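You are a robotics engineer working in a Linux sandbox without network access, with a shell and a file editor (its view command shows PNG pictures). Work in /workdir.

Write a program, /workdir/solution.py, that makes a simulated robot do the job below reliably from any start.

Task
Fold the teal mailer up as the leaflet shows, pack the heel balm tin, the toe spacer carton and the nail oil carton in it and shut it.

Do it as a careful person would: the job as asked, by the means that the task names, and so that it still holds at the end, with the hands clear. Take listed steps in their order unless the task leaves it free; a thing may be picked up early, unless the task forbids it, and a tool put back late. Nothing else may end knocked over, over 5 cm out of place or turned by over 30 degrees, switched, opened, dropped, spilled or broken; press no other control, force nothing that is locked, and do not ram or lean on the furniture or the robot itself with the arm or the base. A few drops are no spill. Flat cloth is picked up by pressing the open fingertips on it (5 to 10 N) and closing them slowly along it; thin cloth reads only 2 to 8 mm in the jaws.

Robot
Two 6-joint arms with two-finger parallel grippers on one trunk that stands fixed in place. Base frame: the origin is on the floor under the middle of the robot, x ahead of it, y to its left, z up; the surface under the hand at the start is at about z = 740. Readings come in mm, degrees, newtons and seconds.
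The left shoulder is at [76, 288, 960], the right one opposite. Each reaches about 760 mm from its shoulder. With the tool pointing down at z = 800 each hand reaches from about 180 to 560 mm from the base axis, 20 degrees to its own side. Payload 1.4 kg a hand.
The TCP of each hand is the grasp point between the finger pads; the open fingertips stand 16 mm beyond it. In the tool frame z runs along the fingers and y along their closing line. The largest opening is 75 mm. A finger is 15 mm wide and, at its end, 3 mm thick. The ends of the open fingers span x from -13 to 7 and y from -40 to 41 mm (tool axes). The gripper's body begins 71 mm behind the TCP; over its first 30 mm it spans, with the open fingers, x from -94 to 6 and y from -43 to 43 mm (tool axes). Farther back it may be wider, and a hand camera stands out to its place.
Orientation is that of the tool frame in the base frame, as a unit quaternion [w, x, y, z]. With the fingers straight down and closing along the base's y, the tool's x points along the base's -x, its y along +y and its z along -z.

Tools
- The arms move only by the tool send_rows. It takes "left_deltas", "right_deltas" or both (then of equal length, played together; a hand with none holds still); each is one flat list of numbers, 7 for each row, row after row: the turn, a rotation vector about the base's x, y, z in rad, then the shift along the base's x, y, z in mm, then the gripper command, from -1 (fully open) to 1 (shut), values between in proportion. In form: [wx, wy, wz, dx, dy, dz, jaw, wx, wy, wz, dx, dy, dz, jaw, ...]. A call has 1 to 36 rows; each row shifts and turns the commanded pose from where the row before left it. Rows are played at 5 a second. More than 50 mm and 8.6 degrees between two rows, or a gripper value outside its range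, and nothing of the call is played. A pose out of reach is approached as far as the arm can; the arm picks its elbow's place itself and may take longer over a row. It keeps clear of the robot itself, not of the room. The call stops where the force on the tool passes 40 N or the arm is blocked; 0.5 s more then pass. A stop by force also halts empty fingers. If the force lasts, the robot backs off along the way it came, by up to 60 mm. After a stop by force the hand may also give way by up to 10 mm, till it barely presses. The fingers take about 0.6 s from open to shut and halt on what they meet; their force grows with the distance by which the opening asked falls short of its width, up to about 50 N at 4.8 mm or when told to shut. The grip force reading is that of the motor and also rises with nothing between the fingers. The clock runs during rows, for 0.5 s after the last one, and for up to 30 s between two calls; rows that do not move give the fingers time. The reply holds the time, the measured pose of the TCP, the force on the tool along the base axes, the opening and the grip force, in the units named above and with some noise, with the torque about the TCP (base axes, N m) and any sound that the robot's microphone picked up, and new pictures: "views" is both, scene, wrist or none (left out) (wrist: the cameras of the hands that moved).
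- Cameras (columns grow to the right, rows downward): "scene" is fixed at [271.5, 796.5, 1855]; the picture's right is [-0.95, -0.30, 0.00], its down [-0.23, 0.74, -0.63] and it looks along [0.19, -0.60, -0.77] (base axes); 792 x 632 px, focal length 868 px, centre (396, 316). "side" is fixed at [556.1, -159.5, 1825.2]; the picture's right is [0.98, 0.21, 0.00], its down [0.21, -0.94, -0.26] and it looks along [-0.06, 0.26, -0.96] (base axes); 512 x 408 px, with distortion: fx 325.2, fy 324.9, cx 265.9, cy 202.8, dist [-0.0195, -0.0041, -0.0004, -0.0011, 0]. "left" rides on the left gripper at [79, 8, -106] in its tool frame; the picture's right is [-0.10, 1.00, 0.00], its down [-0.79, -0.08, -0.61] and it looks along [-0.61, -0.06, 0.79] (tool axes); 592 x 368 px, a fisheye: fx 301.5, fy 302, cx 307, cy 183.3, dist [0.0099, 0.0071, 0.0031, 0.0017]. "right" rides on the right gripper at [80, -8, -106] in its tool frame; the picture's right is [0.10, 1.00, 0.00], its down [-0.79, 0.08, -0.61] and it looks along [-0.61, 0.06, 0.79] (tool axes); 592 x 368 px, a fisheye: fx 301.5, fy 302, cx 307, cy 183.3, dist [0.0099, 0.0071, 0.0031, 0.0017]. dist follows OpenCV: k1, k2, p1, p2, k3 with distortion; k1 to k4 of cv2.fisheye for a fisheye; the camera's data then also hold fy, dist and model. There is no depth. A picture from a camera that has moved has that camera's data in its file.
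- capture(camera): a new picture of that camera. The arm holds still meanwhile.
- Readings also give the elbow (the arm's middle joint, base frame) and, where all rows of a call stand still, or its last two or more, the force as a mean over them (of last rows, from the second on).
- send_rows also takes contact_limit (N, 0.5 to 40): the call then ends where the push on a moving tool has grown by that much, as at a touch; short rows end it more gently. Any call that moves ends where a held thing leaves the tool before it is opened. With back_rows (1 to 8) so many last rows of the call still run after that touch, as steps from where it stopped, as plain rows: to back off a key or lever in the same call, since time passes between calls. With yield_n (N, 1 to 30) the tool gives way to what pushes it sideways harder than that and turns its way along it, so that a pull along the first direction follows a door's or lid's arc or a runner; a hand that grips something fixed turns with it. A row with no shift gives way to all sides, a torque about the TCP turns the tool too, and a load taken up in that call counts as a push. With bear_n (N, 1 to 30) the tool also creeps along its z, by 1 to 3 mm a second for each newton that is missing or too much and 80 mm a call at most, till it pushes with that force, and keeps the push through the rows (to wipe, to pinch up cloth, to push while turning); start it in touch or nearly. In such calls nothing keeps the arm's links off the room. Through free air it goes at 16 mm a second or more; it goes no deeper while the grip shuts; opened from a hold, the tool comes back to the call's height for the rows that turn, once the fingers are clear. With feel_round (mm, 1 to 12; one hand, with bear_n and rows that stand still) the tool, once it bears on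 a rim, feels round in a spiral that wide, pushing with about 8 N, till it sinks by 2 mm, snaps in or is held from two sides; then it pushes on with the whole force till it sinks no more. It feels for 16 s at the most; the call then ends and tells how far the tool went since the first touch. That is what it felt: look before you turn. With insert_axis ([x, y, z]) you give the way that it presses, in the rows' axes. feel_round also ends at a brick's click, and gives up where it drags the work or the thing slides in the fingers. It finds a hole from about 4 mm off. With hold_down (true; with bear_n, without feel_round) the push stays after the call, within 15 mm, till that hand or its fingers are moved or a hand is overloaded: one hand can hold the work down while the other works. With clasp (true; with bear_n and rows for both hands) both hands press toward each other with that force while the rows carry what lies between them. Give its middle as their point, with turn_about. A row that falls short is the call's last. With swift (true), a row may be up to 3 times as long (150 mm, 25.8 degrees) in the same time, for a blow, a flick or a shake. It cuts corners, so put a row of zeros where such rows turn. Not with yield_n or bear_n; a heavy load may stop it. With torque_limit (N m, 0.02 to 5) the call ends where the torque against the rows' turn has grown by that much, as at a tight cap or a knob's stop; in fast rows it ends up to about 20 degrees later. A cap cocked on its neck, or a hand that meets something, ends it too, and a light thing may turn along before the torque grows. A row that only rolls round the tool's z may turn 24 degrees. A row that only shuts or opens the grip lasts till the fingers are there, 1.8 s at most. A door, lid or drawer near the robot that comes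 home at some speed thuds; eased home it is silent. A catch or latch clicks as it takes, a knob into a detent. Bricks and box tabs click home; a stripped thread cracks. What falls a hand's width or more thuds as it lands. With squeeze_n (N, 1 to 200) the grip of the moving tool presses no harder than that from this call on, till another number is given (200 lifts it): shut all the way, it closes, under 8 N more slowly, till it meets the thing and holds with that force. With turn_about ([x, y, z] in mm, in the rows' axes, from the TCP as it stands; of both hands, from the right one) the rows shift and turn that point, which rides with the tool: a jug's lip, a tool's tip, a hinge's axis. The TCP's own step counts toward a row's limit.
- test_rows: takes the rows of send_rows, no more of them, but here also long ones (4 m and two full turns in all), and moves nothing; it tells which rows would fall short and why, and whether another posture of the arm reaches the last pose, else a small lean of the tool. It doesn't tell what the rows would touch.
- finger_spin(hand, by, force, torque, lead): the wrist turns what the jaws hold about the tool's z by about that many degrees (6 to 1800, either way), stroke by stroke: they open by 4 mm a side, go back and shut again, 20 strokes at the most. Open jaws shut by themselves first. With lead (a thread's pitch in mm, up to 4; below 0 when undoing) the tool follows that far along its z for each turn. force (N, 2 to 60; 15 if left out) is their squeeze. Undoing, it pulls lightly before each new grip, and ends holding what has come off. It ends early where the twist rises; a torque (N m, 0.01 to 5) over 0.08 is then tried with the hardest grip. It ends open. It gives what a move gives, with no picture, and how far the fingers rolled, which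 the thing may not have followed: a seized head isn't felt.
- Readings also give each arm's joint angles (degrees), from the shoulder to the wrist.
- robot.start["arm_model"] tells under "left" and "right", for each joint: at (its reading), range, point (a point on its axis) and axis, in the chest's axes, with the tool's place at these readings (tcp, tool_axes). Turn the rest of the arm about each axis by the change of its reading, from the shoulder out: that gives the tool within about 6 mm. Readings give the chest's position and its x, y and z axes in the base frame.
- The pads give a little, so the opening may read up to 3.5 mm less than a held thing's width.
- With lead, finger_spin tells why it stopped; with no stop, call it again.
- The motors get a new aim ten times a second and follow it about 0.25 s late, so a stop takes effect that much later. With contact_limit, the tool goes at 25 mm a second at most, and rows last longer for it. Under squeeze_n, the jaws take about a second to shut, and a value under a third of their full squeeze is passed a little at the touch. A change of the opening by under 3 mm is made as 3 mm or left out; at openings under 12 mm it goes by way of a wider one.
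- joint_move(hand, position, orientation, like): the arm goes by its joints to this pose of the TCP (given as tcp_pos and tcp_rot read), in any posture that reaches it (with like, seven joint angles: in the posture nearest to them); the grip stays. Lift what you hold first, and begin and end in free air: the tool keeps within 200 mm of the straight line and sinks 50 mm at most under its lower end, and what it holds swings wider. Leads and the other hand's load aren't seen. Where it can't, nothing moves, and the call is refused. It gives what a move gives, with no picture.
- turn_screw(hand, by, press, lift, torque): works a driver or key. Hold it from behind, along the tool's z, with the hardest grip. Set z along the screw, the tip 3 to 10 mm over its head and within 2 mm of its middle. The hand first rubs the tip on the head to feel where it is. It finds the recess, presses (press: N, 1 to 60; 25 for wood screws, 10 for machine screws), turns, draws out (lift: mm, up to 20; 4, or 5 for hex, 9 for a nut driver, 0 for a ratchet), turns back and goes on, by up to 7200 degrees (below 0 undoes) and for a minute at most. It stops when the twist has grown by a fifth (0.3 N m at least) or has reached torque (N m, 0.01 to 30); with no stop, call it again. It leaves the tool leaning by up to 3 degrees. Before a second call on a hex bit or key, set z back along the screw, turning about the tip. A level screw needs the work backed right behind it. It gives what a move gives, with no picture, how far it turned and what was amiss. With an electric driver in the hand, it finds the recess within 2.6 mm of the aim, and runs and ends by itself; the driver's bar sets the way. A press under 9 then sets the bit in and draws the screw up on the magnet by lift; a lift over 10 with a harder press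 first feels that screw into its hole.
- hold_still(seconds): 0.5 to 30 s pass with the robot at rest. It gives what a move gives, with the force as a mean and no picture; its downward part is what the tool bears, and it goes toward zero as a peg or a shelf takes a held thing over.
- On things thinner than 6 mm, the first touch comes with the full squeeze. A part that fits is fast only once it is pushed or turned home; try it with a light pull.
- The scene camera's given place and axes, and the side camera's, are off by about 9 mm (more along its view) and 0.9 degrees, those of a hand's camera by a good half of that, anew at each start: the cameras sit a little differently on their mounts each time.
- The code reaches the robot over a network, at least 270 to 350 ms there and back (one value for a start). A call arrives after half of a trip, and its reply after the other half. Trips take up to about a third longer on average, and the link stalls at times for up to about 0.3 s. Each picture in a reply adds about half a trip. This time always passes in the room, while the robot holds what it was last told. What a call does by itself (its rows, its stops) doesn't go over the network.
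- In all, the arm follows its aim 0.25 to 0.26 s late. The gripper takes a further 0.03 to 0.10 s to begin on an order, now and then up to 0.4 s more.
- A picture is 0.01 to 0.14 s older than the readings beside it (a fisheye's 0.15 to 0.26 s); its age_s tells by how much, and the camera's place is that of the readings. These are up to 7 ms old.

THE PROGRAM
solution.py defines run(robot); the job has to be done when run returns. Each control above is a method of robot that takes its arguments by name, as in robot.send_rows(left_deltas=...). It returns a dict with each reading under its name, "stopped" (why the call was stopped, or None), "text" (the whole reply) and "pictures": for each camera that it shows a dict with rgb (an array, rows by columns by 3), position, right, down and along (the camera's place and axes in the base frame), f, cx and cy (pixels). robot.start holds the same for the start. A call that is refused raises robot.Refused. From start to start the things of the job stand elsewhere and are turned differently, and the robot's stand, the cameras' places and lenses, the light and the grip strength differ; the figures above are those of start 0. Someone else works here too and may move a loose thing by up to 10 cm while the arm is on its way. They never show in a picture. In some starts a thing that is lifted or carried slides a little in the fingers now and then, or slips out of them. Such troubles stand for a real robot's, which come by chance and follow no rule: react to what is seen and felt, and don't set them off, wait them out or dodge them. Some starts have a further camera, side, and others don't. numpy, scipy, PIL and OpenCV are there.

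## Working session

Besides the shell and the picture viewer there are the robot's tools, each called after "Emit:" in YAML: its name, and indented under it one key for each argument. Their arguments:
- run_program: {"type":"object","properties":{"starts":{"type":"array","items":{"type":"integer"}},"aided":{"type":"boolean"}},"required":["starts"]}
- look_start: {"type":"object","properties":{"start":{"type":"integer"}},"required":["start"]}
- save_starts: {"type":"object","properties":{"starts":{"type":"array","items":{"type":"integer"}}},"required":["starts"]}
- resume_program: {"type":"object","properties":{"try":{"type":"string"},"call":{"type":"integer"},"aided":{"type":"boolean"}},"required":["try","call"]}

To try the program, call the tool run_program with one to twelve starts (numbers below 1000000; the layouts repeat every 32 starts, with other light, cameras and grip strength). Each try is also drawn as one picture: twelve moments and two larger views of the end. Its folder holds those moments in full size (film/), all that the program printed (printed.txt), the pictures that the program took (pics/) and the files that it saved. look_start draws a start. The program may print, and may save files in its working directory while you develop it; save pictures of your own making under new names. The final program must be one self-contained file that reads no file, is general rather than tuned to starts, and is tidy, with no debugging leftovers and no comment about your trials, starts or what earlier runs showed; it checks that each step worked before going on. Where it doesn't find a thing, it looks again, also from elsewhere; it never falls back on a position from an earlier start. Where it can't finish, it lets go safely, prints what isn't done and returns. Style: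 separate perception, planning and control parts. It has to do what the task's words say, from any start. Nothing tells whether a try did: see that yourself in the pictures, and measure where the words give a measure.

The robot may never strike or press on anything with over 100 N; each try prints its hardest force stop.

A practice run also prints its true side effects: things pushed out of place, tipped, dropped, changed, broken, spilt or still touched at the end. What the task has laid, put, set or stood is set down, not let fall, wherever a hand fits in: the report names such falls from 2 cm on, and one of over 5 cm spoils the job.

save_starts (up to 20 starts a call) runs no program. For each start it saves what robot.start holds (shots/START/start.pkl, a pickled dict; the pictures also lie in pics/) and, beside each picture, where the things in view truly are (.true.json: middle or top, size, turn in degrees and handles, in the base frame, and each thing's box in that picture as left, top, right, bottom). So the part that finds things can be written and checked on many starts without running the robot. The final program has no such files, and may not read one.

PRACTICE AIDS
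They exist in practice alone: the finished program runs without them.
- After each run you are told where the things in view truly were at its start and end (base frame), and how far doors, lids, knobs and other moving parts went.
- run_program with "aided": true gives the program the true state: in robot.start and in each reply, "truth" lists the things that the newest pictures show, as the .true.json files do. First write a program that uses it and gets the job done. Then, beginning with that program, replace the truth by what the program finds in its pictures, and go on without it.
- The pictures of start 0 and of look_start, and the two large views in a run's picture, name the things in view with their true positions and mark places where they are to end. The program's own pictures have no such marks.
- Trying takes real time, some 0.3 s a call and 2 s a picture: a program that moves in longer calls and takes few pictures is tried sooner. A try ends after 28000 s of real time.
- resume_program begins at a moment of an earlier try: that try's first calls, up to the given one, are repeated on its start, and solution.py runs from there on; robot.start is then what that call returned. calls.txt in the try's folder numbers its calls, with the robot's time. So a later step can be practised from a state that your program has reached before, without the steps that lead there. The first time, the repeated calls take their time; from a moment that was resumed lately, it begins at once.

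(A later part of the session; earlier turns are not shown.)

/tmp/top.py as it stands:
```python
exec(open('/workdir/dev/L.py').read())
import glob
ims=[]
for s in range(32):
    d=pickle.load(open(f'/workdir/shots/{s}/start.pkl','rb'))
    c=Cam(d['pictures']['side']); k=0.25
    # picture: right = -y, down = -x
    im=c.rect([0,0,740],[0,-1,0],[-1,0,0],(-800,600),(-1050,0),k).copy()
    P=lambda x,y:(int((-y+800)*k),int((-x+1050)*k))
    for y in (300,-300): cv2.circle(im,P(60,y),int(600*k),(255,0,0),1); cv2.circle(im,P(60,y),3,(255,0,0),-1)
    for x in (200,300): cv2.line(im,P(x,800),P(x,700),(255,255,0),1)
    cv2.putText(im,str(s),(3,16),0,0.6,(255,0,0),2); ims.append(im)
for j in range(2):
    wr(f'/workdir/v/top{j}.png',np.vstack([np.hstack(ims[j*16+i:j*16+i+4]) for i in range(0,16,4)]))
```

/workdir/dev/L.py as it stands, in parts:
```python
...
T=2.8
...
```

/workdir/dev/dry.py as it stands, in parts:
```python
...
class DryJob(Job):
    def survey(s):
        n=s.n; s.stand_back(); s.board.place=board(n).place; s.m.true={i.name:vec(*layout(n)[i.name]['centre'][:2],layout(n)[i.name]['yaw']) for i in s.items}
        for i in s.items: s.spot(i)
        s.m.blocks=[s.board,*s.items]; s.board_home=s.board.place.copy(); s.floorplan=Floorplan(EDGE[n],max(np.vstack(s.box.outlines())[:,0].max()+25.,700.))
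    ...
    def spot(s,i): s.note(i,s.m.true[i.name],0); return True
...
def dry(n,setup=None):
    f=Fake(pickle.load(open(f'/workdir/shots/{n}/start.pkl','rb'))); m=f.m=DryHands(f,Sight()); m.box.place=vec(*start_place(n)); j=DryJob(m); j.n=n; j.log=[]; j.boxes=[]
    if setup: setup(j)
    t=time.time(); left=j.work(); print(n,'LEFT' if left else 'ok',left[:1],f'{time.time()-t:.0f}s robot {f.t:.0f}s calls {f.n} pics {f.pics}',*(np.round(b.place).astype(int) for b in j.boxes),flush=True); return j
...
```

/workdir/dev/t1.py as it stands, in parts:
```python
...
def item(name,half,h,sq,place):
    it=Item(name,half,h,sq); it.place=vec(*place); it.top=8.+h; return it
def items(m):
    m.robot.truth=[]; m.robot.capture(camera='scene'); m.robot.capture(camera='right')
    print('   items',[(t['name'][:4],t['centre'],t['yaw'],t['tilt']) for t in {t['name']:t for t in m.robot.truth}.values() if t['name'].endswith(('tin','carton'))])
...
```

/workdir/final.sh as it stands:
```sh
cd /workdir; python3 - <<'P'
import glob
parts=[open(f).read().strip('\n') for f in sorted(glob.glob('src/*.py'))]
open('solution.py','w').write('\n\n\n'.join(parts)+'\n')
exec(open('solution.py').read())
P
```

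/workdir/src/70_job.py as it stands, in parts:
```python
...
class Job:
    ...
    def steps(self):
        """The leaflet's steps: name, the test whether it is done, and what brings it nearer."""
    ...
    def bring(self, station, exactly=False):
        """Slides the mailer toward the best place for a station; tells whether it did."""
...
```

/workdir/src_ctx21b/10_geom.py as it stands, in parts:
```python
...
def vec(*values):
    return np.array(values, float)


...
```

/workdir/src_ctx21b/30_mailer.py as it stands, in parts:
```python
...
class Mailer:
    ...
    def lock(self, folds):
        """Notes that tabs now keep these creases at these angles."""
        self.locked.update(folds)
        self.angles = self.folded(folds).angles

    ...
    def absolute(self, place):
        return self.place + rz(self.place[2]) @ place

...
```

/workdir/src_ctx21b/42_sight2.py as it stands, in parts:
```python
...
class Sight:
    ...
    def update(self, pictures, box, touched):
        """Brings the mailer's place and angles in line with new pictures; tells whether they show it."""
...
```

```bash
cd /workdir && cat dev/dry.py; sed -n 200,353p src/50_plan.py; cat src/90_main.py; cat runs/106_start260/printed.txt; ls runs/106_start260/pics | grep png | sed -n 95,150p | tr '\n' ' '
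```

```text
"""dry run with perfect sight: python3 dev/dry.py starts..."""
import os; os.environ['OPENBLAS_NUM_THREADS']='1'; os.environ['OMP_NUM_THREADS']='1'
exec(open('/workdir/dev/top.py').read().split("if __name__")[0])
from scipy.spatial.transform import Rotation as Ro
cv2.setNumThreads(1)
class Fake:
    class Refused(Exception): pass
    def __init__(s,start): s.pose={}; s.start=start; s.t=0; s.n=0; s.pics=0; s.m=None
    def rep(s):
        r=dict(time_s=s.t,stopped=None,text='',pictures={})
        for h in SIDE:
            p,R=s.pose.get(h,s.m.commanded[h]); q=Ro.from_matrix(R).as_quat()
            r.update({h+'_tcp_pos':list(p),h+'_tcp_rot':[q[3],*q[:3]],h+'_force':[0,0,0],h+'_width':s.m.stance[h].opening})
        return r
    def send_rows(s,left_deltas=None,right_deltas=None,**k):
        for h,d in (('left',left_deltas),('right',right_deltas)):
            if d is not None:
                d=np.reshape(d,(-1,7)); assert 1<=len(d)<=36 and np.linalg.norm(d[:,:3],axis=1).max()<np.radians(8.6) and np.linalg.norm(d[:,3:6],axis=1).max()<50 and np.abs(d[:,6]).max()<=1; n=len(d)
                p,R=s.pose.get(h,s.m.commanded[h])
                for r in d: p=p+r[3:6]; R=Ro.from_rotvec(r[:3]).as_matrix()@R
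                s.pose[h]=p,R
        s.t+=.2*n+.85; s.n+=1; return s.rep()
class DryHands(Hands):
    def check_grip(s,*a): pass
    def until_clicks(s,c,a): return a[:1]
    def observe(s,*h): s.robot.pics+=1+len(h); return True
    def look_at(s,i): s.robot.pics+=1
    def move(s,hand,*w,**k):
        super().move(hand,*w,**k)
        if s.load: st=s.stance['right']; s.true[s.load.item.name]=vec(*st.at[:2],np.degrees(np.arctan2(st.R[0,1],-st.R[1,1]))-s.load.flip)
class DryJob(Job):
    def survey(s):
        n=s.n; s.stand_back(); s.board.place=board(n).place; s.m.true={i.name:vec(*layout(n)[i.name]['centre'][:2],layout(n)[i.name]['yaw']) for i in s.items}
        for i in s.items: s.spot(i)
        s.m.blocks=[s.board,*s.items]; s.board_home=s.board.place.copy(); s.floorplan=Floorplan(EDGE[n],max(np.vstack(s.box.outlines())[:,0].max()+25.,700.))
    def find_board(s,seeds):
        s.m.blocks=[s.board,*s.items]
        if s.count['board']==1:
            s.count['board']+=1; d=30*unit((shoulder('right')-s.board.place)*(X+Y)); s.board.place+=d; s.m.true[s.tin.name]+=d
    def spot(s,i): s.note(i,s.m.true[i.name],0); return True
    def attempt(s,move,options,least):
        t=time.time(); c,room=tune(s.m,move,options); y=why(s.m,move,c,1)
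        if V or room<(LIM if room>=least else 99): print(f'  {s.n} {move.__name__} {y}{"" if room>=least else " REFUSED"} at',np.round(s.box.place).astype(int),*([show({k:v for k,v in c.items() if k!='item'}),f'{time.time()-t:.1f}s'] if V else []))
        if room>=least:
            move(s.m,**c); s.log.append(move.__name__)
            if 'route' in c: s.boxes.append(s.box.folded({}))
        return room>=least
V=os.environ.get('V'); LIM=float(os.environ.get('LIM',-6))
def dry(n,setup=None):
    f=Fake(pickle.load(open(f'/workdir/shots/{n}/start.pkl','rb'))); m=f.m=DryHands(f,Sight()); m.box.place=vec(*start_place(n)); j=DryJob(m); j.n=n; j.log=[]; j.boxes=[]
    if setup: setup(j)
    t=time.time(); left=j.work(); print(n,'LEFT' if left else 'ok',left[:1],f'{time.time()-t:.0f}s robot {f.t:.0f}s calls {f.n} pics {f.pics}',*(np.round(b.place).astype(int) for b in j.boxes),flush=True); return j
if sys.argv[0].endswith('dry.py'):
    for n in sys.argv[1:]: dry(int(n))
    def push_home(self, *_, **__):
        pass

    def check_down(self, *_):
        pass

    def until_clicks(self, _, attempts):
        return attempts[:1]

    def check_grip(self, *_, **__):
        pass

    def margins(self):
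        """For each pose: the room of each arm (limits, four kinds of gap), then between the arms."""
        places, angles = (np.concatenate([s[key] for s in self.samples]) for key in ('places', 'angles'))
        frames = panel_frames(angles)
        columns, commanded = [], []
        for hand in SIDE:
            p, R, opening, point, force, touch = map(np.concatenate, zip(*(s[hand] for s in self.samples)))
            q, margin = inverse(hand, p, R)
            balls = arm_balls(hand, q, opening) + (p - forward(hand, q)[4])[:, None]
            room = room_around(balls, places, frames, self.blocks, touch)
            asked = q - self.offsets[hand]
            hard = np.linalg.norm(force, axis=1) > 5.
            if hard.any():
                asked[hard] += wind_up(hand, q[hard], point[hard], force[hard])
            commanded.append(arm_balls(hand, asked, opening))
            room[:, -1] = gap_to_trunk(commanded[-1]).min(1)
            margin = np.minimum(margin, np.minimum(asked - JOINT_LOW, JOINT_HIGH - asked).min(1))
            columns += [2. * margin[:, None], room]
        return np.hstack(columns + [gap_between_arms(*commanded)[:, None]])


def tunable(**limits):
    """Marks a move whose named arguments may be chosen: (least, usual, most) for each."""
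    def mark(move):
        move.limits = limits
        return move
    return mark


def rate(start, move, choice):
    """A smooth measure of the room that a move leaves, and the least room."""
    rehearsal = Rehearsal(start)
    move(rehearsal, **choice)
    margins = rehearsal.margins()
    least = margins.min()
    return least - 4. * np.log(np.exp((least - margins) / 4.).sum(1).mean()), least


def tune(start, move, options, enough=10., trials=160):
    """The arguments for a move, near to those of one of the options, that leave room; and that room."""
    random = np.random.default_rng(0)
    names = list(move.limits)
    low, usual, high = np.array([move.limits[name] for name in names], float).reshape(-1, 3).T
    rated = []
    for option in options:
        choice = {**dict(zip(names, usual)), **option}
        rated.append((*rate(start, move, choice), choice))
        if rated[-1][1] >= enough:
            return choice, rated[-1][1]
    best = None
    for score, least, choice in sorted(rated, key=lambda r: -r[0])[:3]:
        values = first = vec(*(choice[name] for name in names))
        spread = 0.08
        for _ in range(trials if names else 0):
            change = random.normal(0., spread, len(names)) * (high - low)
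            if random.random() < .2:
                change = (first - values) * random.random()
            varied = np.clip(values + change * (random.random(len(names)) < 0.4), low, high)
            trial = {**choice, **dict(zip(names, varied))}
            new_score, new_least = rate(start, move, trial)
            new_score -= 8. * (((varied - first) / (high - low)) ** 2).sum()
            spread = np.clip(spread * (1.3 if new_score > score else 0.96), 0.02, 0.2)
            if new_score > score:
                score, least, choice, values = new_score, new_least, trial, varied
            if least >= enough:
                return choice, least
        if best is None or least > best[1]:
            best = choice, least
    return best


def free_route(start, hand, q_from, q_to, opening, bulk):
    """Postures by which an arm gets through free air from one posture to another."""
    other = start.stance[OTHER[hand]]
    other_balls = arm_balls(OTHER[hand], inverse(OTHER[hand], other.tcp(), other.R)[0][None],
                            vec(other.opening))
    R, p = panel_frames(start.box.angles)

    def room(q):
        n = len(q)
        balls = arm_balls(hand, q, np.full(n, opening))
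        frames = np.broadcast_to(R, (n,) + R.shape), np.broadcast_to(p, (n,) + p.shape)
        around = room_around(balls, np.tile(start.box.place, (n, 1)), frames, start.blocks)
        tips = balls[:, FROM_TIP < 1.]
        turn, origin = frame_of(start.box.place)
        beside = np.hypot(*offsets_from_panels((tips - origin) @ turn, frames)).min((1, 2)) - bulk
        return np.c_[around, tips[..., 2].min(1) - TABLE_Z - bulk, beside, gap_between_arms(balls, other_balls)].min(1)

    def is_free(i, j):
        share = np.linspace(0., 1., int(cost[i, j] / 15.) + 2)
        need = np.minimum(own[i] - 4. + .1 * share * cost[i, j], own[j] - 4. + .1 * (1. - share) * cost[i, j])
        return (room(nodes[i] + share[:, None] * (nodes[j] - nodes[i])) >= np.minimum(need, asked)).all()

    random = np.random.default_rng(0)
    for asked in (25., 12., 4., 2., -8.):
        nodes = np.vstack([q_from, q_to, postures_around(hand, q_from, q_to, random)])
        own, tcp = room(nodes), forward(hand, nodes)[4]
        cost = np.linalg.norm(tcp[:, None] - tcp, axis=2) + 3. * np.abs(nodes[:, None] - nodes).max(2) + 30.
        unfit, checked = np.nonzero(own[2:] < min(asked, own[:2].min() + 10.))[0] + 2, set()
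        cost[unfit] = cost[:, unfit] = np.inf
        while route := shortest_route(cost):
            for i, j in set(zip(route, route[1:])) - checked:
                checked.add((i, j))
                if not is_free(i, j):
                    cost[i, j] = cost[j, i] = np.inf
                    break
            else:
                return nodes[route]
    raise Trouble(f'the {hand} arm finds no free way')


def postures_around(hand, q_from, q_to, random):
    """Postures that may serve as stages on an arm's way."""
    postures = [PARK]
    for q in (q_from, q_to, (q_from + q_to) / 2):
        *_, tcp, axes = forward(hand, q)
        home = unit(shoulder(hand) - tcp)
        shifts = [60 * Z, 120 * Z, 190 * Z, -60 * axes[:, 2], -120 * axes[:, 2],
                  50 * home + 20 * Z, 100 * home + 50 * Z]
        shifts += list(random.normal(0., 70., (14, 3)) + 70 * Z)
        lifted, margin = inverse(hand, tcp + np.array(shifts), np.tile(axes, (len(shifts), 1, 1)))
        postures += list(lifted[margin > 3.]) + [q - vec(0., rise, 0., 0., 0., 0.) for rise in (8., 18.)]
        postures += [(q + PARK) / 2 + random.normal(0., 10., 6) for _ in range(4)]
    return np.clip(postures, JOINT_LOW + 2., JOINT_HIGH - 2.)


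def shortest_route(cost):
    """Cheapest chain of nodes from node 0 to node 1, or None."""
    total, came_from = cost[0].copy(), np.zeros(len(cost), int)
    total[0] = 0.
    for _ in range(4):
        via = total[:, None] + cost
        better = via.min(0) < total
        came_from[better], total[better] = via.argmin(0)[better], via.min(0)[better]
    if not np.isfinite(total[1]):
        return None
    route = [1]
    while route[-1]:
        route.append(int(came_from[route[-1]]))
    return route[::-1]




def run(robot):
    hands = Hands(robot, Sight())
    hands.first_look()
    undone = Job(hands).work()
    print('Not done: ' + ', '.join(undone) if undone else 'The mailer is packed and shut.')
Not done: pack the heel balm tin, pack the toe spacer carton, pack the nail oil carton, bend the left wing, bend the right wing, bend the tuck, shut the lid
261_right.png 271_scene.png 272_left.png 273_right.png 278_scene.png 279_left.png 286_scene.png 287_left.png 288_right.png 290_scene.png 291_left.png 302_scene.png 303_left.png 304_right.png 306_scene.png 307_left.png 308_right.png 317_scene.png 318_left.png 319_right.png 321_right.png 328_scene.png 329_right.png 336_scene.png 337_left.png 338_right.png 339_scene.png 340_left.png 341_right.png 343_scene.png 344_right.png 347_scene.png 348_right.png 356_scene.png 357_left.png 358_right.png 360_scene.png 361_right.png 364_scene.png 365_right.png 373_scene.png 374_left.png 375_right.png 377_scene.png 378_right.png 381_scene.png 382_right.png 390_scene.png 391_left.png 392_right.png 394_scene.png 395_right.png 398_scene.png 399_right.png 407_scene.png 408_left.png 
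```

```bash
cd /workdir && head -5 dev/top.py | cut -c1-200; cat > /tmp/d2.py <<'E'
import sys; sys.argv=['x']
exec(open('/workdir/dev/dry.py').read())
V=1
G={'front':90,'back':90}; G.update({f+k:90 for f in('left','right') for k in(' front ear',' back ear',' outer',' top',' inner')})
for k,rel in ((0,(0,64,0)),(1,(-22,-53,0)),(1,(10,-68,8))):
    def setup(j):
        j.survey(); j.box.place=vec(395,80,2); j.box.lock(G); j.box['lid']=0; item=j.items[k]; T=j.m.true
        j.bring(j.for_packing)
        for o,v in zip(j.items[:k],(53,-53)): T[o.name]=j.box.absolute(v*Y); j.spot(o)
        T[item.name]=j.box.absolute(vec(*rel)); item.handled=True; j.spot(item)
        st=[s for s in j.steps() if s[0]=='pack the '+item.name]; j.steps=lambda:st
    dry(4,setup)
E
(python3 dev/dry.py 3 > /tmp/o1.txt 2>&1 &) ; python3 /tmp/d2.py | cut -c1-220; sleep 20; cat /tmp/o1.txt
```

```text
exec(open('/workdir/dev/off.py').read())
def topview(n,boxes=None,k=.2,label=''):
    im=np.full((int(760*k)+2,int(1300*k),3),255,np.uint8)
    pr=lambda P:np.round(np.c_[(680-np.array(P)[:,1])*k,(860-np.array(P)[:,0])*k]*8).astype(np.int32)
    cv2.fillPoly(im,[pr([(EDGE[n],-900),(EDGE[n],900),(0,900),(0,-900)])],(200,200,200),8,3)
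  4 hover Rbox=11@0/1 at [395  80   2] dict(lean=21, swing=-35, distance=255, spot=array([393.4, 124.8,   2. ])) 0.3s
  4 pack Rbox=-10@3/23 at [395  80   2] dict(lean=43, tilt=-3, skew=-7, u=-3, shift=0, swing=0, more_lean=-5, more_tilt=1, flip=240, facing=-135, v=53) 4.1s
4 ok [] 6s robot 41s calls 16 pics 14
  4 hover Lik=12@0/1 at [395  80   2] dict(lean=-15, swing=100, distance=243, spot=array([396.3,  42.9,   2. ])) 0.1s
  4 pack Rbox=-5@3/22 at [395  80   2] dict(lean=26, tilt=9, skew=-4, u=-4, shift=0, swing=0, more_lean=4, more_tilt=-1, flip=180, facing=180, v=-53) 2.5s
4 ok [] 3s robot 42s calls 16 pics 14
  4 hover Rbox=12@0/1 at [395  80   2] dict(lean=0, swing=69, distance=243, spot=array([396.7,  32.4,   2. ])) 0.1s
  4 pack Rbox=-13@4/22 at [395  80   2] dict(lean=38, tilt=2, skew=-3, u=-4, shift=0, swing=0, more_lean=-4, more_tilt=1, flip=180, facing=180, v=-53) 2.4s
4 ok [] 3s robot 40s calls 16 pics 14
  3 carry Ltrunk=2@0/33 REFUSED at [405 256 -37]
3 ok [] 32s robot 723s calls 241 pics 157 [394 188  58] [415 140  89] [390 250   0] [380 110   0] [400 105   3]
```

```bash
cd /workdir && sh final.sh; awk 'length>120' solution.py; cp solution.py final_117.py; rm -rf src_ctx22; cp -r src src_ctx22; diff final_106.py solution.py; python3 -c "import solution"
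```

```text
1121c1121
<     def confirm(self, *_):
---
>     def confirm_shut(self, *_):
1762c1762
<     """Rolls a raised side wall over the ears and presses its tabs home with a sliding pinch and the palm."""
---
>     """Rolls a raised side wall over the ears and locks it."""
1789a1790,1796
>     press_tabs_home(m, side, lean, along)
> 
> 
> def press_tabs_home(m, side, lean, along):
>     """Pinches a rolled side wall shut, reaching deeper if its tabs stick on the base, and presses it with the palm."""
>     hand = FLANK[side]
>     outer, top, inner, *_ = side_panels(side)
1791c1798,1802
<     m.move(hand, Way(seat - side * 6 * Y + 6 * Z, fork.axes(0.), PALM, 23., force=-Z, step=4.))
---
> 
>     def axes(steeper=0.):
>         return Fork(outer, -side, lean - steeper, 0.).axes(0.)
> 
>     m.move(hand, Way(seat - side * 6 * Y + 6 * Z, axes(), PALM, 23., force=-Z, step=4.))
1793,1796c1804,1811
<         m.move(hand, Way(force=-Z), Way(opening=23., shut=False, rows=2), Way(seat - side * 4 * Y + 13 * Z))
<         m.move(hand, Way(seat + 13 * Z, opening=9., shut=True, folds={top: 90., inner: 90.}), still=3,
<                squeeze=HARDEST_GRIP)
<         m.move(hand, Way(rows=2), Way(seat, force=-push * Z), still=3, squeeze=squeeze)
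---
>         for steeper, above in ((0., 13.), (12., 8.), (14., 8.), (14., 5.)):
>             m.move(hand, Way(force=-Z), Way(opening=23., shut=False, rows=2),
>                    Way(seat - side * 4 * Y + above * Z, axes(steeper)))
>             m.move(hand, Way(seat + above * Z, opening=9., shut=True, folds={top: 90., inner: 90.}), still=3,
>                    squeeze=HARDEST_GRIP)
>             if m.width(hand, 9.) < 11.:
>                 break
>         m.move(hand, Way(rows=2), Way(seat, axes(), force=-push * Z), still=3, squeeze=squeeze)
2077c2092
<     """Presses the lid down until it is level with the walls."""
---
>     """Presses the lid level with the walls, twice; its crease is given time to set, and is let go slowly."""
2083,2087c2098,2105
<     m.move(hand, pushing({}, 0.), pushing(shut, 8.), pushing(shut, push), still=2)
<     m.push_home(hand, -Z, 24.)
<     m.check_down(hand, 'the lid', 7.)
<     lift_off(m, hand)
<     m.confirm(hand, shut)
---
>     for _ in range(2):
>         m.move(hand, pushing({}, 0.), pushing(shut, 8.), pushing(shut, push), still=2)
>         m.push_home(hand, -Z, 24.)
>         m.check_down(hand, 'the lid', 7.)
>         m.move(hand, Way(rows=20))
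>         m.move(hand, Way(force=NO_FORCE, rows=15), Way(pushing(shut, 0.).at + 16 * Z, step=2.))
>     lift_off(m, hand, 25.)
>     m.confirm_shut(hand, shut)
2371,2372c2389,2390
<     def confirm(self, hand, folds):
<         """Takes creases for fast if a close look shows them at these angles."""
---
>     def confirm_shut(self, hand, folds):
>         """Takes the lid for shut if a close look shows it level, with its creases at these angles."""
2374c2392
<         if self.sight.bears_out(self.pictures, self.box, folds):
---
>         if self.box['back'] + self.box['lid'] > 178.5 and self.sight.bears_out(self.pictures, self.box, folds):
2711c2729,2731
<         return not (self.packed(item) or self.bring(self.for_packing) or self.draw_near(item) or self.make_way(item))
---
>         if self.packed(item) or self.bring(self.for_packing):
>             return False
>         return item in self.stowed or not (self.draw_near(item) or self.make_way(item))
2725c2745
<         if room >= 10. or room > room_to_take(self.m, item, self.in_reserve.ideal) - 2.:
---
>         if room >= 10. or self.count['way', item] > 1 or room > room_to_take(self.m, item, self.in_reserve.ideal) - 2.:
2726a2747
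>         self.count['way', item] += 1
```

Emit:
run_program:
  starts: [260,264,265,266,267,268,269,270,271,272,273,274]

```text
start 260: the program ran to its end; ended at 993 s after 428 calls; force stops 0; side effects: none; picture: runs/117_start260/film.png
truly, at the start (base frame, mm): teal mailer middle [448.0, 195.0, 741.0], turned -105.0 degrees; heel balm tin middle [447.0, -228.0, 756.0], turned -54.0 degrees; teal mailer inside top [452.0, 194.0, 743.0], turned -105.0 degrees; toe spacer carton middle [507.0, -174.0, 756.0], turned -49.0 degrees; nail oil carton middle [564.0, -125.0, 757.0], turned -44.0 degrees; teal mailer front wall middle [359.0, 220.0, 741.0], turned to 0.0 degrees (shut 90.0, open 0.0); teal mailer right front ear middle [326.0, 96.0, 741.0], turned to -0.0 degrees (shut 90.0, open 0.0); teal mailer right outer wall middle [413.0, 65.0, 741.0], turned to 0.0 degrees (shut 90.0, open 0.0); teal mailer right wall top middle [403.0, 31.0, 741.0], turned to 0.0 degrees (shut 90.0, open 0.0); teal mailer left front ear middle [393.0, 342.0, 741.0], turned to -0.0 degrees (shut 90.0, open 0.0); teal mailer back wall middle [538.0, 170.0, 741.0], turned to -0.0 degrees (shut 90.0, open 0.0); teal mailer right inner wall middle [394.0, -2.0, 741.0], turned to 0.0 degrees (shut 90.0, open 0.0); teal mailer right back ear middle [503.0, 48.0, 741.0], turned to 0.0 degrees (shut 90.0, open 0.0); teal mailer left outer wall middle [484.0, 325.0, 741.0], turned to 0.0 degrees (shut 90.0, open 0.0); teal mailer left wall top middle [493.0, 359.0, 741.0], turned to 0.0 degrees (shut 90.0, open 0.0); teal mailer left back ear middle [570.0, 294.0, 741.0], turned to 0.0 degrees (shut 90.0, open 0.0)
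truly, at the end (base frame, mm): teal mailer middle [385.0, 110.0, 741.0], turned -89.0 degrees; heel balm tin middle [394.0, 169.0, 752.0], turned -25.0 degrees; teal mailer inside top [389.0, 110.0, 743.0], turned -89.0 degrees; toe spacer carton middle [381.0, 53.0, 751.0], turned -176.0 degrees; nail oil carton middle [388.0, 106.0, 752.0], turned 1.0 degrees; teal mailer left wall top middle [382.0, 210.0, 805.0], turned to 90.1 degrees (shut 90.0, open 0.0); teal mailer left outer wall middle [382.0, 213.0, 773.0], turned to 89.6 degrees (shut 90.0, open 0.0); teal mailer left front ear middle [348.0, 209.0, 772.0], turned to 89.5 degrees (shut 90.0, open 0.0); teal mailer left lid wing middle [383.0, 201.0, 779.0], turned to 90.9 degrees (shut 90.0, open 0.0); teal mailer left inner wall middle [382.0, 206.0, 773.0], turned to 89.3 degrees (shut 90.0, open 0.0); teal mailer left back ear middle [416.0, 211.0, 771.0], turned to 89.6 degrees (shut 90.0, open 0.0); teal mailer lid middle [385.0, 110.0, 802.0], turned to 91.3 degrees (shut 90.0, open 0.0); teal mailer front wall middle [323.0, 108.0, 773.0], turned to 89.4 degrees (shut 90.0, open 0.0); teal mailer tuck flap middle [326.0, 109.0, 772.0], turned to 88.3 degrees (shut 90.0, open 0.0); teal mailer back wall middle [445.0, 111.0, 773.0], turned to 91.0 degrees (shut 90.0, open 0.0); order board middle [505.0, -176.0, 744.0], turned -49.0 degrees
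truly, parts that move: teal mailer front wall turns from 90 (shut) to 0 (open) degrees: 0 at the start, 0 to 144.7 on the way, 89.4 at the end; teal mailer right front ear turns from 90 (shut) to 0 (open) degrees: -0 at the start, -13.6 to 167.7 on the way, 89.5 at the end; teal mailer right outer wall turns from 90 (shut) to 0 (open) degrees: 0 at the start, 0 to 90.4 on the way, 89.6 at the end; teal mailer right wall top turns from 90 (shut) to 0 (open) degrees: 0 at the start, 0 to 98 on the way, 86.7 at the end; teal mailer left front ear turns from 90 (shut) to 0 (open) degrees: -0 at the start, -13.6 to 171.9 on the way, 89.5 at the end; teal mailer back wall turns from 90 (shut) to 0 (open) degrees: -0 at the start, -0.5 to 157.9 on the way, 91 at the end; teal mailer right inner wall turns from 90 (shut) to 0 (open) degrees: 0 at the start, 0 to 110.3 on the way, 92.6 at the end; teal mailer right back ear turns from 90 (shut) to 0 (open) degrees: 0 at the start, -59 to 152.3 on the way, 89.6 at the end
The mailer is packed and shut.

start 264: the program ran to its end; ended at 1002 s after 424 calls; force stops 0; side effects: none; picture: runs/117_start264/film.png
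truly, at the start (base frame, mm): teal mailer middle [355.0, 279.0, 741.0], turned -89.0 degrees; heel balm tin middle [345.0, -125.0, 756.0], turned -76.0 degrees; teal mailer inside top [359.0, 279.0, 743.0], turned -89.0 degrees; toe spacer carton middle [421.0, -98.0, 756.0], turned -70.0 degrees; nail oil carton middle [492.0, -73.0, 757.0], turned -65.0 degrees; teal mailer back wall middle [448.0, 280.0, 741.0], turned to -0.0 degrees (shut 90.0, open 0.0); teal mailer front wall middle [262.0, 278.0, 741.0], turned to 0.0 degrees (shut 90.0, open 0.0); teal mailer left outer wall middle [353.0, 414.0, 741.0], turned to 0.0 degrees (shut 90.0, open 0.0); teal mailer left back ear middle [445.0, 407.0, 741.0], turned to 0.0 degrees (shut 90.0, open 0.0); teal mailer left front ear middle [262.0, 405.0, 741.0], turned to 0.0 degrees (shut 90.0, open 0.0); teal mailer left wall top middle [353.0, 448.0, 741.0], turned to 0.0 degrees (shut 90.0, open 0.0); teal mailer right outer wall middle [356.0, 144.0, 741.0], turned to 0.0 degrees (shut 90.0, open 0.0); teal mailer right back ear middle [448.0, 152.0, 741.0], turned to 0.0 degrees (shut 90.0, open 0.0); teal mailer right front ear middle [264.0, 150.0, 741.0], turned to 0.0 degrees (shut 90.0, open 0.0); teal mailer lid middle [539.0, 280.0, 741.0], turned to -0.0 degrees (shut 90.0, open 0.0); teal mailer left inner wall middle [352.0, 483.0, 741.0], turned to 0.0 degrees (shut 90.0, open 0.0)
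truly, at the end (base frame, mm): teal mailer middle [368.0, 118.0, 741.0], turned -86.0 degrees; heel balm tin middle [367.0, 173.0, 752.0], turned -123.0 degrees; teal mailer inside top [372.0, 118.0, 743.0], turned -86.0 degrees; toe spacer carton middle [376.0, 65.0, 751.0], turned -175.0 degrees; nail oil carton middle [372.0, 113.0, 752.0], turned 3.0 degrees; teal mailer left wall top middle [362.0, 218.0, 805.0], turned to 89.8 degrees (shut 90.0, open 0.0); teal mailer left outer wall middle [362.0, 221.0, 773.0], turned to 89.6 degrees (shut 90.0, open 0.0); teal mailer left front ear middle [328.0, 216.0, 772.0], turned to 89.5 degrees (shut 90.0, open 0.0); teal mailer left lid wing middle [363.0, 209.0, 779.0], turned to 90.9 degrees (shut 90.0, open 0.0); teal mailer left inner wall middle [362.0, 214.0, 774.0], turned to 89.5 degrees (shut 90.0, open 0.0); teal mailer left back ear middle [395.0, 220.0, 771.0], turned to 89.6 degrees (shut 90.0, open 0.0); teal mailer lid middle [369.0, 118.0, 802.0], turned to 91.1 degrees (shut 90.0, open 0.0); teal mailer front wall middle [307.0, 114.0, 773.0], turned to 89.3 degrees (shut 90.0, open 0.0); teal mailer tuck flap middle [310.0, 114.0, 772.0], turned to 88.5 degrees (shut 90.0, open 0.0); teal mailer back wall middle [429.0, 122.0, 773.0], turned to 91.1 degrees (shut 90.0, open 0.0); order board middle [419.0, -99.0, 744.0], turned -70.0 degrees
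truly, parts that move: teal mailer back wall turns from 90 (shut) to 0 (open) degrees: -0 at the start, -0.3 to 161.8 on the way, 91.1 at the end; teal mailer front wall turns from 90 (shut) to 0 (open) degrees: 0 at the start, 0 to 144.7 on the way, 89.3 at the end; teal mailer left outer wall turns from 90 (shut) to 0 (open) degrees: 0 at the start, -0.1 to 90.4 on the way, 89.6 at the end; teal mailer left back ear turns from 90 (shut) to 0 (open) degrees: 0 at the start, -73.2 to 159.4 on the way, 89.6 at the end; teal mailer left front ear turns from 90 (shut) to 0 (open) degrees: 0 at the start, -14.1 to 165.2 on the way, 89.5 at the end; teal mailer left wall top turns from 90 (shut) to 0 (open) degrees: 0 at the start, 0 to 98.6 on the way, 89.8 at the end; teal mailer right outer wall turns from 90 (shut) to 0 (open) degrees: 0 at the start, 0 to 90.4 on the way, 89.6 at the end; teal mailer right back ear turns from 90 (shut) to 0 (open) degrees: 0 at the start, -73.2 to 158.5 on the way, 89.5 at the end
The mailer is packed and shut.

start 265: the program ran to its end; ended at 899 s after 383 calls; force stops 0; side effects: none; picture: runs/117_start265/film.png
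truly, at the start (base frame, mm): teal mailer middle [471.0, 69.0, 741.0], turned -57.0 degrees; heel balm tin middle [597.0, -354.0, 756.0], turned 59.0 degrees; teal mailer inside top [475.0, 71.0, 743.0], turned -57.0 degrees; toe spacer carton middle [524.0, -320.0, 756.0], turned 65.0 degrees; nail oil carton middle [456.0, -287.0, 757.0], turned 70.0 degrees; teal mailer left front ear middle [325.0, 125.0, 741.0], turned to -0.0 degrees (shut 90.0, open 0.0); teal mailer front wall middle [394.0, 18.0, 741.0], turned to 0.0 degrees (shut 90.0, open 0.0); teal mailer left outer wall middle [398.0, 181.0, 741.0], turned to 0.0 degrees (shut 90.0, open 0.0); teal mailer left wall top middle [378.0, 211.0, 741.0], turned to 0.0 degrees (shut 90.0, open 0.0); teal mailer left inner wall middle [360.0, 239.0, 741.0], turned to 0.0 degrees (shut 90.0, open 0.0); teal mailer right front ear middle [465.0, -88.0, 741.0], turned to -0.0 degrees (shut 90.0, open 0.0); teal mailer left back ear middle [478.0, 225.0, 741.0], turned to 0.0 degrees (shut 90.0, open 0.0); teal mailer right outer wall middle [545.0, -44.0, 741.0], turned to 0.0 degrees (shut 90.0, open 0.0); teal mailer back wall middle [549.0, 120.0, 741.0], turned to -0.0 degrees (shut 90.0, open 0.0); teal mailer right wall top middle [565.0, -74.0, 741.0], turned to 0.0 degrees (shut 90.0, open 0.0); teal mailer right inner wall middle [583.0, -102.0, 741.0], turned to 0.0 degrees (shut 90.0, open 0.0)
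truly, at the end (base frame, mm): teal mailer middle [380.0, 85.0, 741.0], turned -86.0 degrees; heel balm tin middle [379.0, 134.0, 752.0], turned 42.0 degrees; teal mailer inside top [384.0, 86.0, 743.0], turned -86.0 degrees; toe spacer carton middle [386.0, 28.0, 751.0], turned -174.0 degrees; nail oil carton middle [387.0, 75.0, 752.0], turned -176.0 degrees; teal mailer left wall top middle [373.0, 185.0, 805.0], turned to 90.0 degrees (shut 90.0, open 0.0); teal mailer left front ear middle [339.0, 183.0, 772.0], turned to 89.5 degrees (shut 90.0, open 0.0); teal mailer left outer wall middle [373.0, 189.0, 773.0], turned to 89.6 degrees (shut 90.0, open 0.0); teal mailer left lid wing middle [374.0, 177.0, 779.0], turned to 91.5 degrees (shut 90.0, open 0.0); teal mailer left inner wall middle [374.0, 182.0, 774.0], turned to 89.4 degrees (shut 90.0, open 0.0); teal mailer left back ear middle [407.0, 188.0, 771.0], turned to 89.6 degrees (shut 90.0, open 0.0); order board middle [526.0, -321.0, 744.0], turned 65.0 degrees; teal mailer lid middle [380.0, 85.0, 802.0], turned to 91.1 degrees (shut 90.0, open 0.0); teal mailer front wall middle [318.0, 81.0, 773.0], turned to 89.3 degrees (shut 90.0, open 0.0); teal mailer tuck flap middle [321.0, 81.0, 772.0], turned to 88.5 degrees (shut 90.0, open 0.0); teal mailer back wall middle [441.0, 89.0, 773.0], turned to 91.1 degrees (shut 90.0, open 0.0)
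truly, parts that move: teal mailer left front ear turns from 90 (shut) to 0 (open) degrees: -0 at the start, -14.5 to 168.4 on the way, 89.5 at the end; teal mailer front wall turns from 90 (shut) to 0 (open) degrees: 0 at the start, 0 to 145 on the way, 89.3 at the end; teal mailer left outer wall turns from 90 (shut) to 0 (open) degrees: 0 at the start, -0.1 to 90.3 on the way, 89.6 at the end; teal mailer left wall top turns from 90 (shut) to 0 (open) degrees: 0 at the start, 0 to 98.6 on the way, 90 at the end; teal mailer left inner wall turns from 90 (shut) to 0 (open) degrees: 0 at the start, 0 to 106.5 on the way, 89.4 at the end; teal mailer right front ear turns from 90 (shut) to 0 (open) degrees: -0 at the start, -14.5 to 167.8 on the way, 89.5 at the end; teal mailer left back ear turns from 90 (shut) to 0 (open) degrees: 0 at the start, -58.1 to 151.2 on the way, 89.6 at the end; teal mailer right outer wall turns from 90 (shut) to 0 (open) degrees: 0 at the start, 0 to 90.4 on the way, 89.6 at the end
The mailer is packed and shut.

start 266: the program ran to its end; ended at 881 s after 391 calls; force stops 0; side effects: none; picture: runs/117_start266/film.png
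truly, at the start (base frame, mm): teal mailer middle [372.0, 156.0, 741.0], turned -103.0 degrees; heel balm tin middle [511.0, -99.0, 756.0], turned 154.0 degrees; teal mailer inside top [375.0, 155.0, 743.0], turned -103.0 degrees; toe spacer carton middle [482.0, -175.0, 756.0], turned 159.0 degrees; nail oil carton middle [456.0, -245.0, 757.0], turned 164.0 degrees; order board middle [483.0, -172.0, 744.0], turned 159.0 degrees; teal mailer right inner wall middle [326.0, -43.0, 741.0], turned to 0.0 degrees (shut 90.0, open 0.0); teal mailer front wall middle [281.0, 176.0, 741.0], turned to 0.0 degrees (shut 90.0, open 0.0); teal mailer right front ear middle [254.0, 52.0, 741.0], turned to -0.0 degrees (shut 90.0, open 0.0); teal mailer right wall top middle [334.0, -10.0, 741.0], turned to 0.0 degrees (shut 90.0, open 0.0); teal mailer right outer wall middle [342.0, 24.0, 741.0], turned to 0.0 degrees (shut 90.0, open 0.0); teal mailer right back ear middle [433.0, 11.0, 741.0], turned to 0.0 degrees (shut 90.0, open 0.0); teal mailer back wall middle [462.0, 135.0, 741.0], turned to -0.0 degrees (shut 90.0, open 0.0); teal mailer left front ear middle [310.0, 300.0, 741.0], turned to -0.0 degrees (shut 90.0, open 0.0); teal mailer left outer wall middle [401.0, 288.0, 741.0], turned to 0.0 degrees (shut 90.0, open 0.0); teal mailer right lid wing middle [527.0, 2.0, 741.0], turned to 0.0 degrees (shut 90.0, open 0.0)
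truly, at the end (base frame, mm): teal mailer middle [385.0, 93.0, 741.0], turned -86.0 degrees; toe spacer carton middle [397.0, 30.0, 751.0], turned -174.0 degrees; nail oil carton middle [397.0, 81.0, 752.0], turned -174.0 degrees; teal mailer left wall top middle [379.0, 193.0, 805.0], turned to 89.6 degrees (shut 90.0, open 0.0); teal mailer left front ear middle [344.0, 191.0, 772.0], turned to 89.5 degrees (shut 90.0, open 0.0); teal mailer left outer wall middle [379.0, 196.0, 773.0], turned to 89.6 degrees (shut 90.0, open 0.0); teal mailer left lid wing middle [380.0, 184.0, 779.0], turned to 90.9 degrees (shut 90.0, open 0.0); teal mailer left inner wall middle [379.0, 189.0, 774.0], turned to 89.7 degrees (shut 90.0, open 0.0); teal mailer left back ear middle [412.0, 195.0, 771.0], turned to 89.6 degrees (shut 90.0, open 0.0); teal mailer lid middle [386.0, 93.0, 802.0], turned to 91.3 degrees (shut 90.0, open 0.0); order board middle [483.0, -172.0, 744.0], turned 159.0 degrees; teal mailer front wall middle [324.0, 89.0, 773.0], turned to 89.4 degrees (shut 90.0, open 0.0); teal mailer tuck flap middle [327.0, 89.0, 772.0], turned to 88.3 degrees (shut 90.0, open 0.0); teal mailer back wall middle [446.0, 97.0, 773.0], turned to 90.9 degrees (shut 90.0, open 0.0); teal mailer right wall top middle [392.0, -7.0, 805.0], turned to 86.4 degrees (shut 90.0, open 0.0); teal mailer right outer wall middle [392.0, -10.0, 773.0], turned to 89.6 degrees (shut 90.0, open 0.0)
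truly, parts that move: teal mailer right inner wall turns from 90 (shut) to 0 (open) degrees: 0 at the start, 0 to 108.8 on the way, 92.9 at the end; teal mailer front wall turns from 90 (shut) to 0 (open) degrees: 0 at the start, 0 to 144.6 on the way, 89.4 at the end; teal mailer right front ear turns from 90 (shut) to 0 (open) degrees: -0 at the start, -13.8 to 169 on the way, 89.5 at the end; teal mailer right wall top turns from 90 (shut) to 0 (open) degrees: 0 at the start, 0 to 96 on the way, 86.4 at the end; teal mailer right outer wall turns from 90 (shut) to 0 (open) degrees: 0 at the start, 0 to 90.4 on the way, 89.6 at the end; teal mailer right back ear turns from 90 (shut) to 0 (open) degrees: 0 at the start, -63.4 to 158.1 on the way, 89.5 at the end; teal mailer back wall turns from 90 (shut) to 0 (open) degrees: -0 at the start, -0 to 159.2 on the way, 90.9 at the end; teal mailer left front ear turns from 90 (shut) to 0 (open) degrees: -0 at the start, -13.9 to 167.6 on the way, 89.5 at the end
The mailer is packed and shut.

start 267: the program ran to its end; ended at 896 s after 397 calls; force stops 0; side effects: none; picture: runs/117_start267/film.png
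truly, at the start (base frame, mm): teal mailer middle [403.0, 0.0, 741.0], turned -55.0 degrees; heel balm tin middle [325.0, -248.0, 756.0], turned -173.0 degrees; teal mailer inside top [406.0, 2.0, 743.0], turned -55.0 degrees; toe spacer carton middle [342.0, -327.0, 756.0], turned -168.0 degrees; nail oil carton middle [358.0, -400.0, 757.0], turned -163.0 degrees; teal mailer left front ear middle [255.0, 52.0, 741.0], turned to -0.0 degrees (shut 90.0, open 0.0); teal mailer front wall middle [327.0, -53.0, 741.0], turned to 0.0 degrees (shut 90.0, open 0.0); teal mailer left outer wall middle [326.0, 110.0, 741.0], turned to 0.0 degrees (shut 90.0, open 0.0); teal mailer left wall top middle [306.0, 139.0, 741.0], turned to 0.0 degrees (shut 90.0, open 0.0); order board middle [341.0, -324.0, 744.0], turned -168.0 degrees; teal mailer left inner wall middle [286.0, 167.0, 741.0], turned to 0.0 degrees (shut 90.0, open 0.0); teal mailer left back ear middle [406.0, 157.0, 741.0], turned to 0.0 degrees (shut 90.0, open 0.0); teal mailer right front ear middle [401.0, -157.0, 741.0], turned to -0.0 degrees (shut 90.0, open 0.0); teal mailer back wall middle [480.0, 53.0, 741.0], turned to -0.0 degrees (shut 90.0, open 0.0); teal mailer right outer wall middle [480.0, -111.0, 741.0], turned to 0.0 degrees (shut 90.0, open 0.0); teal mailer right wall top middle [500.0, -140.0, 741.0], turned to 0.0 degrees (shut 90.0, open 0.0)
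truly, at the end (base frame, mm): teal mailer middle [383.0, 97.0, 741.0], turned -84.0 degrees; heel balm tin middle [373.0, 146.0, 752.0], turned -79.0 degrees; teal mailer inside top [387.0, 98.0, 743.0], turned -84.0 degrees; toe spacer carton middle [390.0, 35.0, 751.0], turned -171.0 degrees; nail oil carton middle [394.0, 84.0, 752.0], turned -175.0 degrees; order board middle [342.0, -324.0, 744.0], turned -168.0 degrees; teal mailer left wall top middle [372.0, 197.0, 805.0], turned to 90.0 degrees (shut 90.0, open 0.0); teal mailer left outer wall middle [371.0, 200.0, 773.0], turned to 89.6 degrees (shut 90.0, open 0.0); teal mailer left front ear middle [338.0, 193.0, 772.0], turned to 89.5 degrees (shut 90.0, open 0.0); teal mailer left lid wing middle [373.0, 189.0, 779.0], turned to 90.6 degrees (shut 90.0, open 0.0); teal mailer left inner wall middle [372.0, 193.0, 774.0], turned to 89.4 degrees (shut 90.0, open 0.0); teal mailer left back ear middle [405.0, 201.0, 771.0], turned to 89.6 degrees (shut 90.0, open 0.0); teal mailer lid middle [383.0, 97.0, 802.0], turned to 91.1 degrees (shut 90.0, open 0.0); teal mailer front wall middle [321.0, 90.0, 773.0], turned to 89.3 degrees (shut 90.0, open 0.0); teal mailer tuck flap middle [324.0, 91.0, 772.0], turned to 88.5 degrees (shut 90.0, open 0.0); teal mailer back wall middle [443.0, 104.0, 773.0], turned to 91.1 degrees (shut 90.0, open 0.0)
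truly, parts that move: teal mailer left front ear turns from 90 (shut) to 0 (open) degrees: -0 at the start, -14.4 to 165 on the way, 89.5 at the end; teal mailer front wall turns from 90 (shut) to 0 (open) degrees: 0 at the start, 0 to 144.8 on the way, 89.3 at the end; teal mailer left outer wall turns from 90 (shut) to 0 (open) degrees: 0 at the start, 0 to 90.4 on the way, 89.6 at the end; teal mailer left wall top turns from 90 (shut) to 0 (open) degrees: 0 at the start, 0 to 98.8 on the way, 90 at the end; teal mailer left inner wall turns from 90 (shut) to 0 (open) degrees: 0 at the start, 0 to 102.2 on the way, 89.4 at the end; teal mailer left back ear turns from 90 (shut) to 0 (open) degrees: 0 at the start, -62.8 to 162.1 on the way, 89.6 at the end; teal mailer right front ear turns from 90 (shut) to 0 (open) degrees: -0 at the start, -14.4 to 167.6 on the way, 89.5 at the end; teal mailer back wall turns from 90 (shut) to 0 (open) degrees: -0 at the start, -0.1 to 159 on the way, 91.1 at the end
The mailer is packed and shut.

start 268: the program ran to its end; ended at 899 s after 393 calls; force stops 0; side effects: none; picture: runs/117_start268/film.png
truly, at the start (base frame, mm): teal mailer middle [432.0, 80.0, 741.0], turned -110.0 degrees; heel balm tin middle [512.0, -217.0, 756.0], turned 178.0 degrees; teal mailer inside top [436.0, 79.0, 743.0], turned -110.0 degrees; toe spacer carton middle [516.0, -298.0, 756.0], turned -177.0 degrees; nail oil carton middle [520.0, -373.0, 757.0], turned -172.0 degrees; teal mailer right front ear middle [303.0, -9.0, 741.0], turned to -0.0 degrees (shut 90.0, open 0.0); teal mailer front wall middle [345.0, 111.0, 741.0], turned to 0.0 degrees (shut 90.0, open 0.0); teal mailer right outer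 wall middle [387.0, -47.0, 741.0], turned to 0.0 degrees (shut 90.0, open 0.0); teal mailer right wall top middle [376.0, -80.0, 741.0], turned to 0.0 degrees (shut 90.0, open 0.0); teal mailer right inner wall middle [364.0, -112.0, 741.0], turned to 0.0 degrees (shut 90.0, open 0.0); teal mailer left front ear middle [388.0, 231.0, 741.0], turned to -0.0 degrees (shut 90.0, open 0.0); teal mailer right back ear middle [476.0, -71.0, 741.0], turned to 0.0 degrees (shut 90.0, open 0.0); teal mailer back wall middle [520.0, 49.0, 741.0], turned to -0.0 degrees (shut 90.0, open 0.0); teal mailer left outer wall middle [477.0, 207.0, 741.0], turned to 0.0 degrees (shut 90.0, open 0.0); teal mailer left wall top middle [489.0, 240.0, 741.0], turned to 0.0 degrees (shut 90.0, open 0.0); teal mailer left back ear middle [561.0, 169.0, 741.0], turned to 0.0 degrees (shut 90.0, open 0.0)
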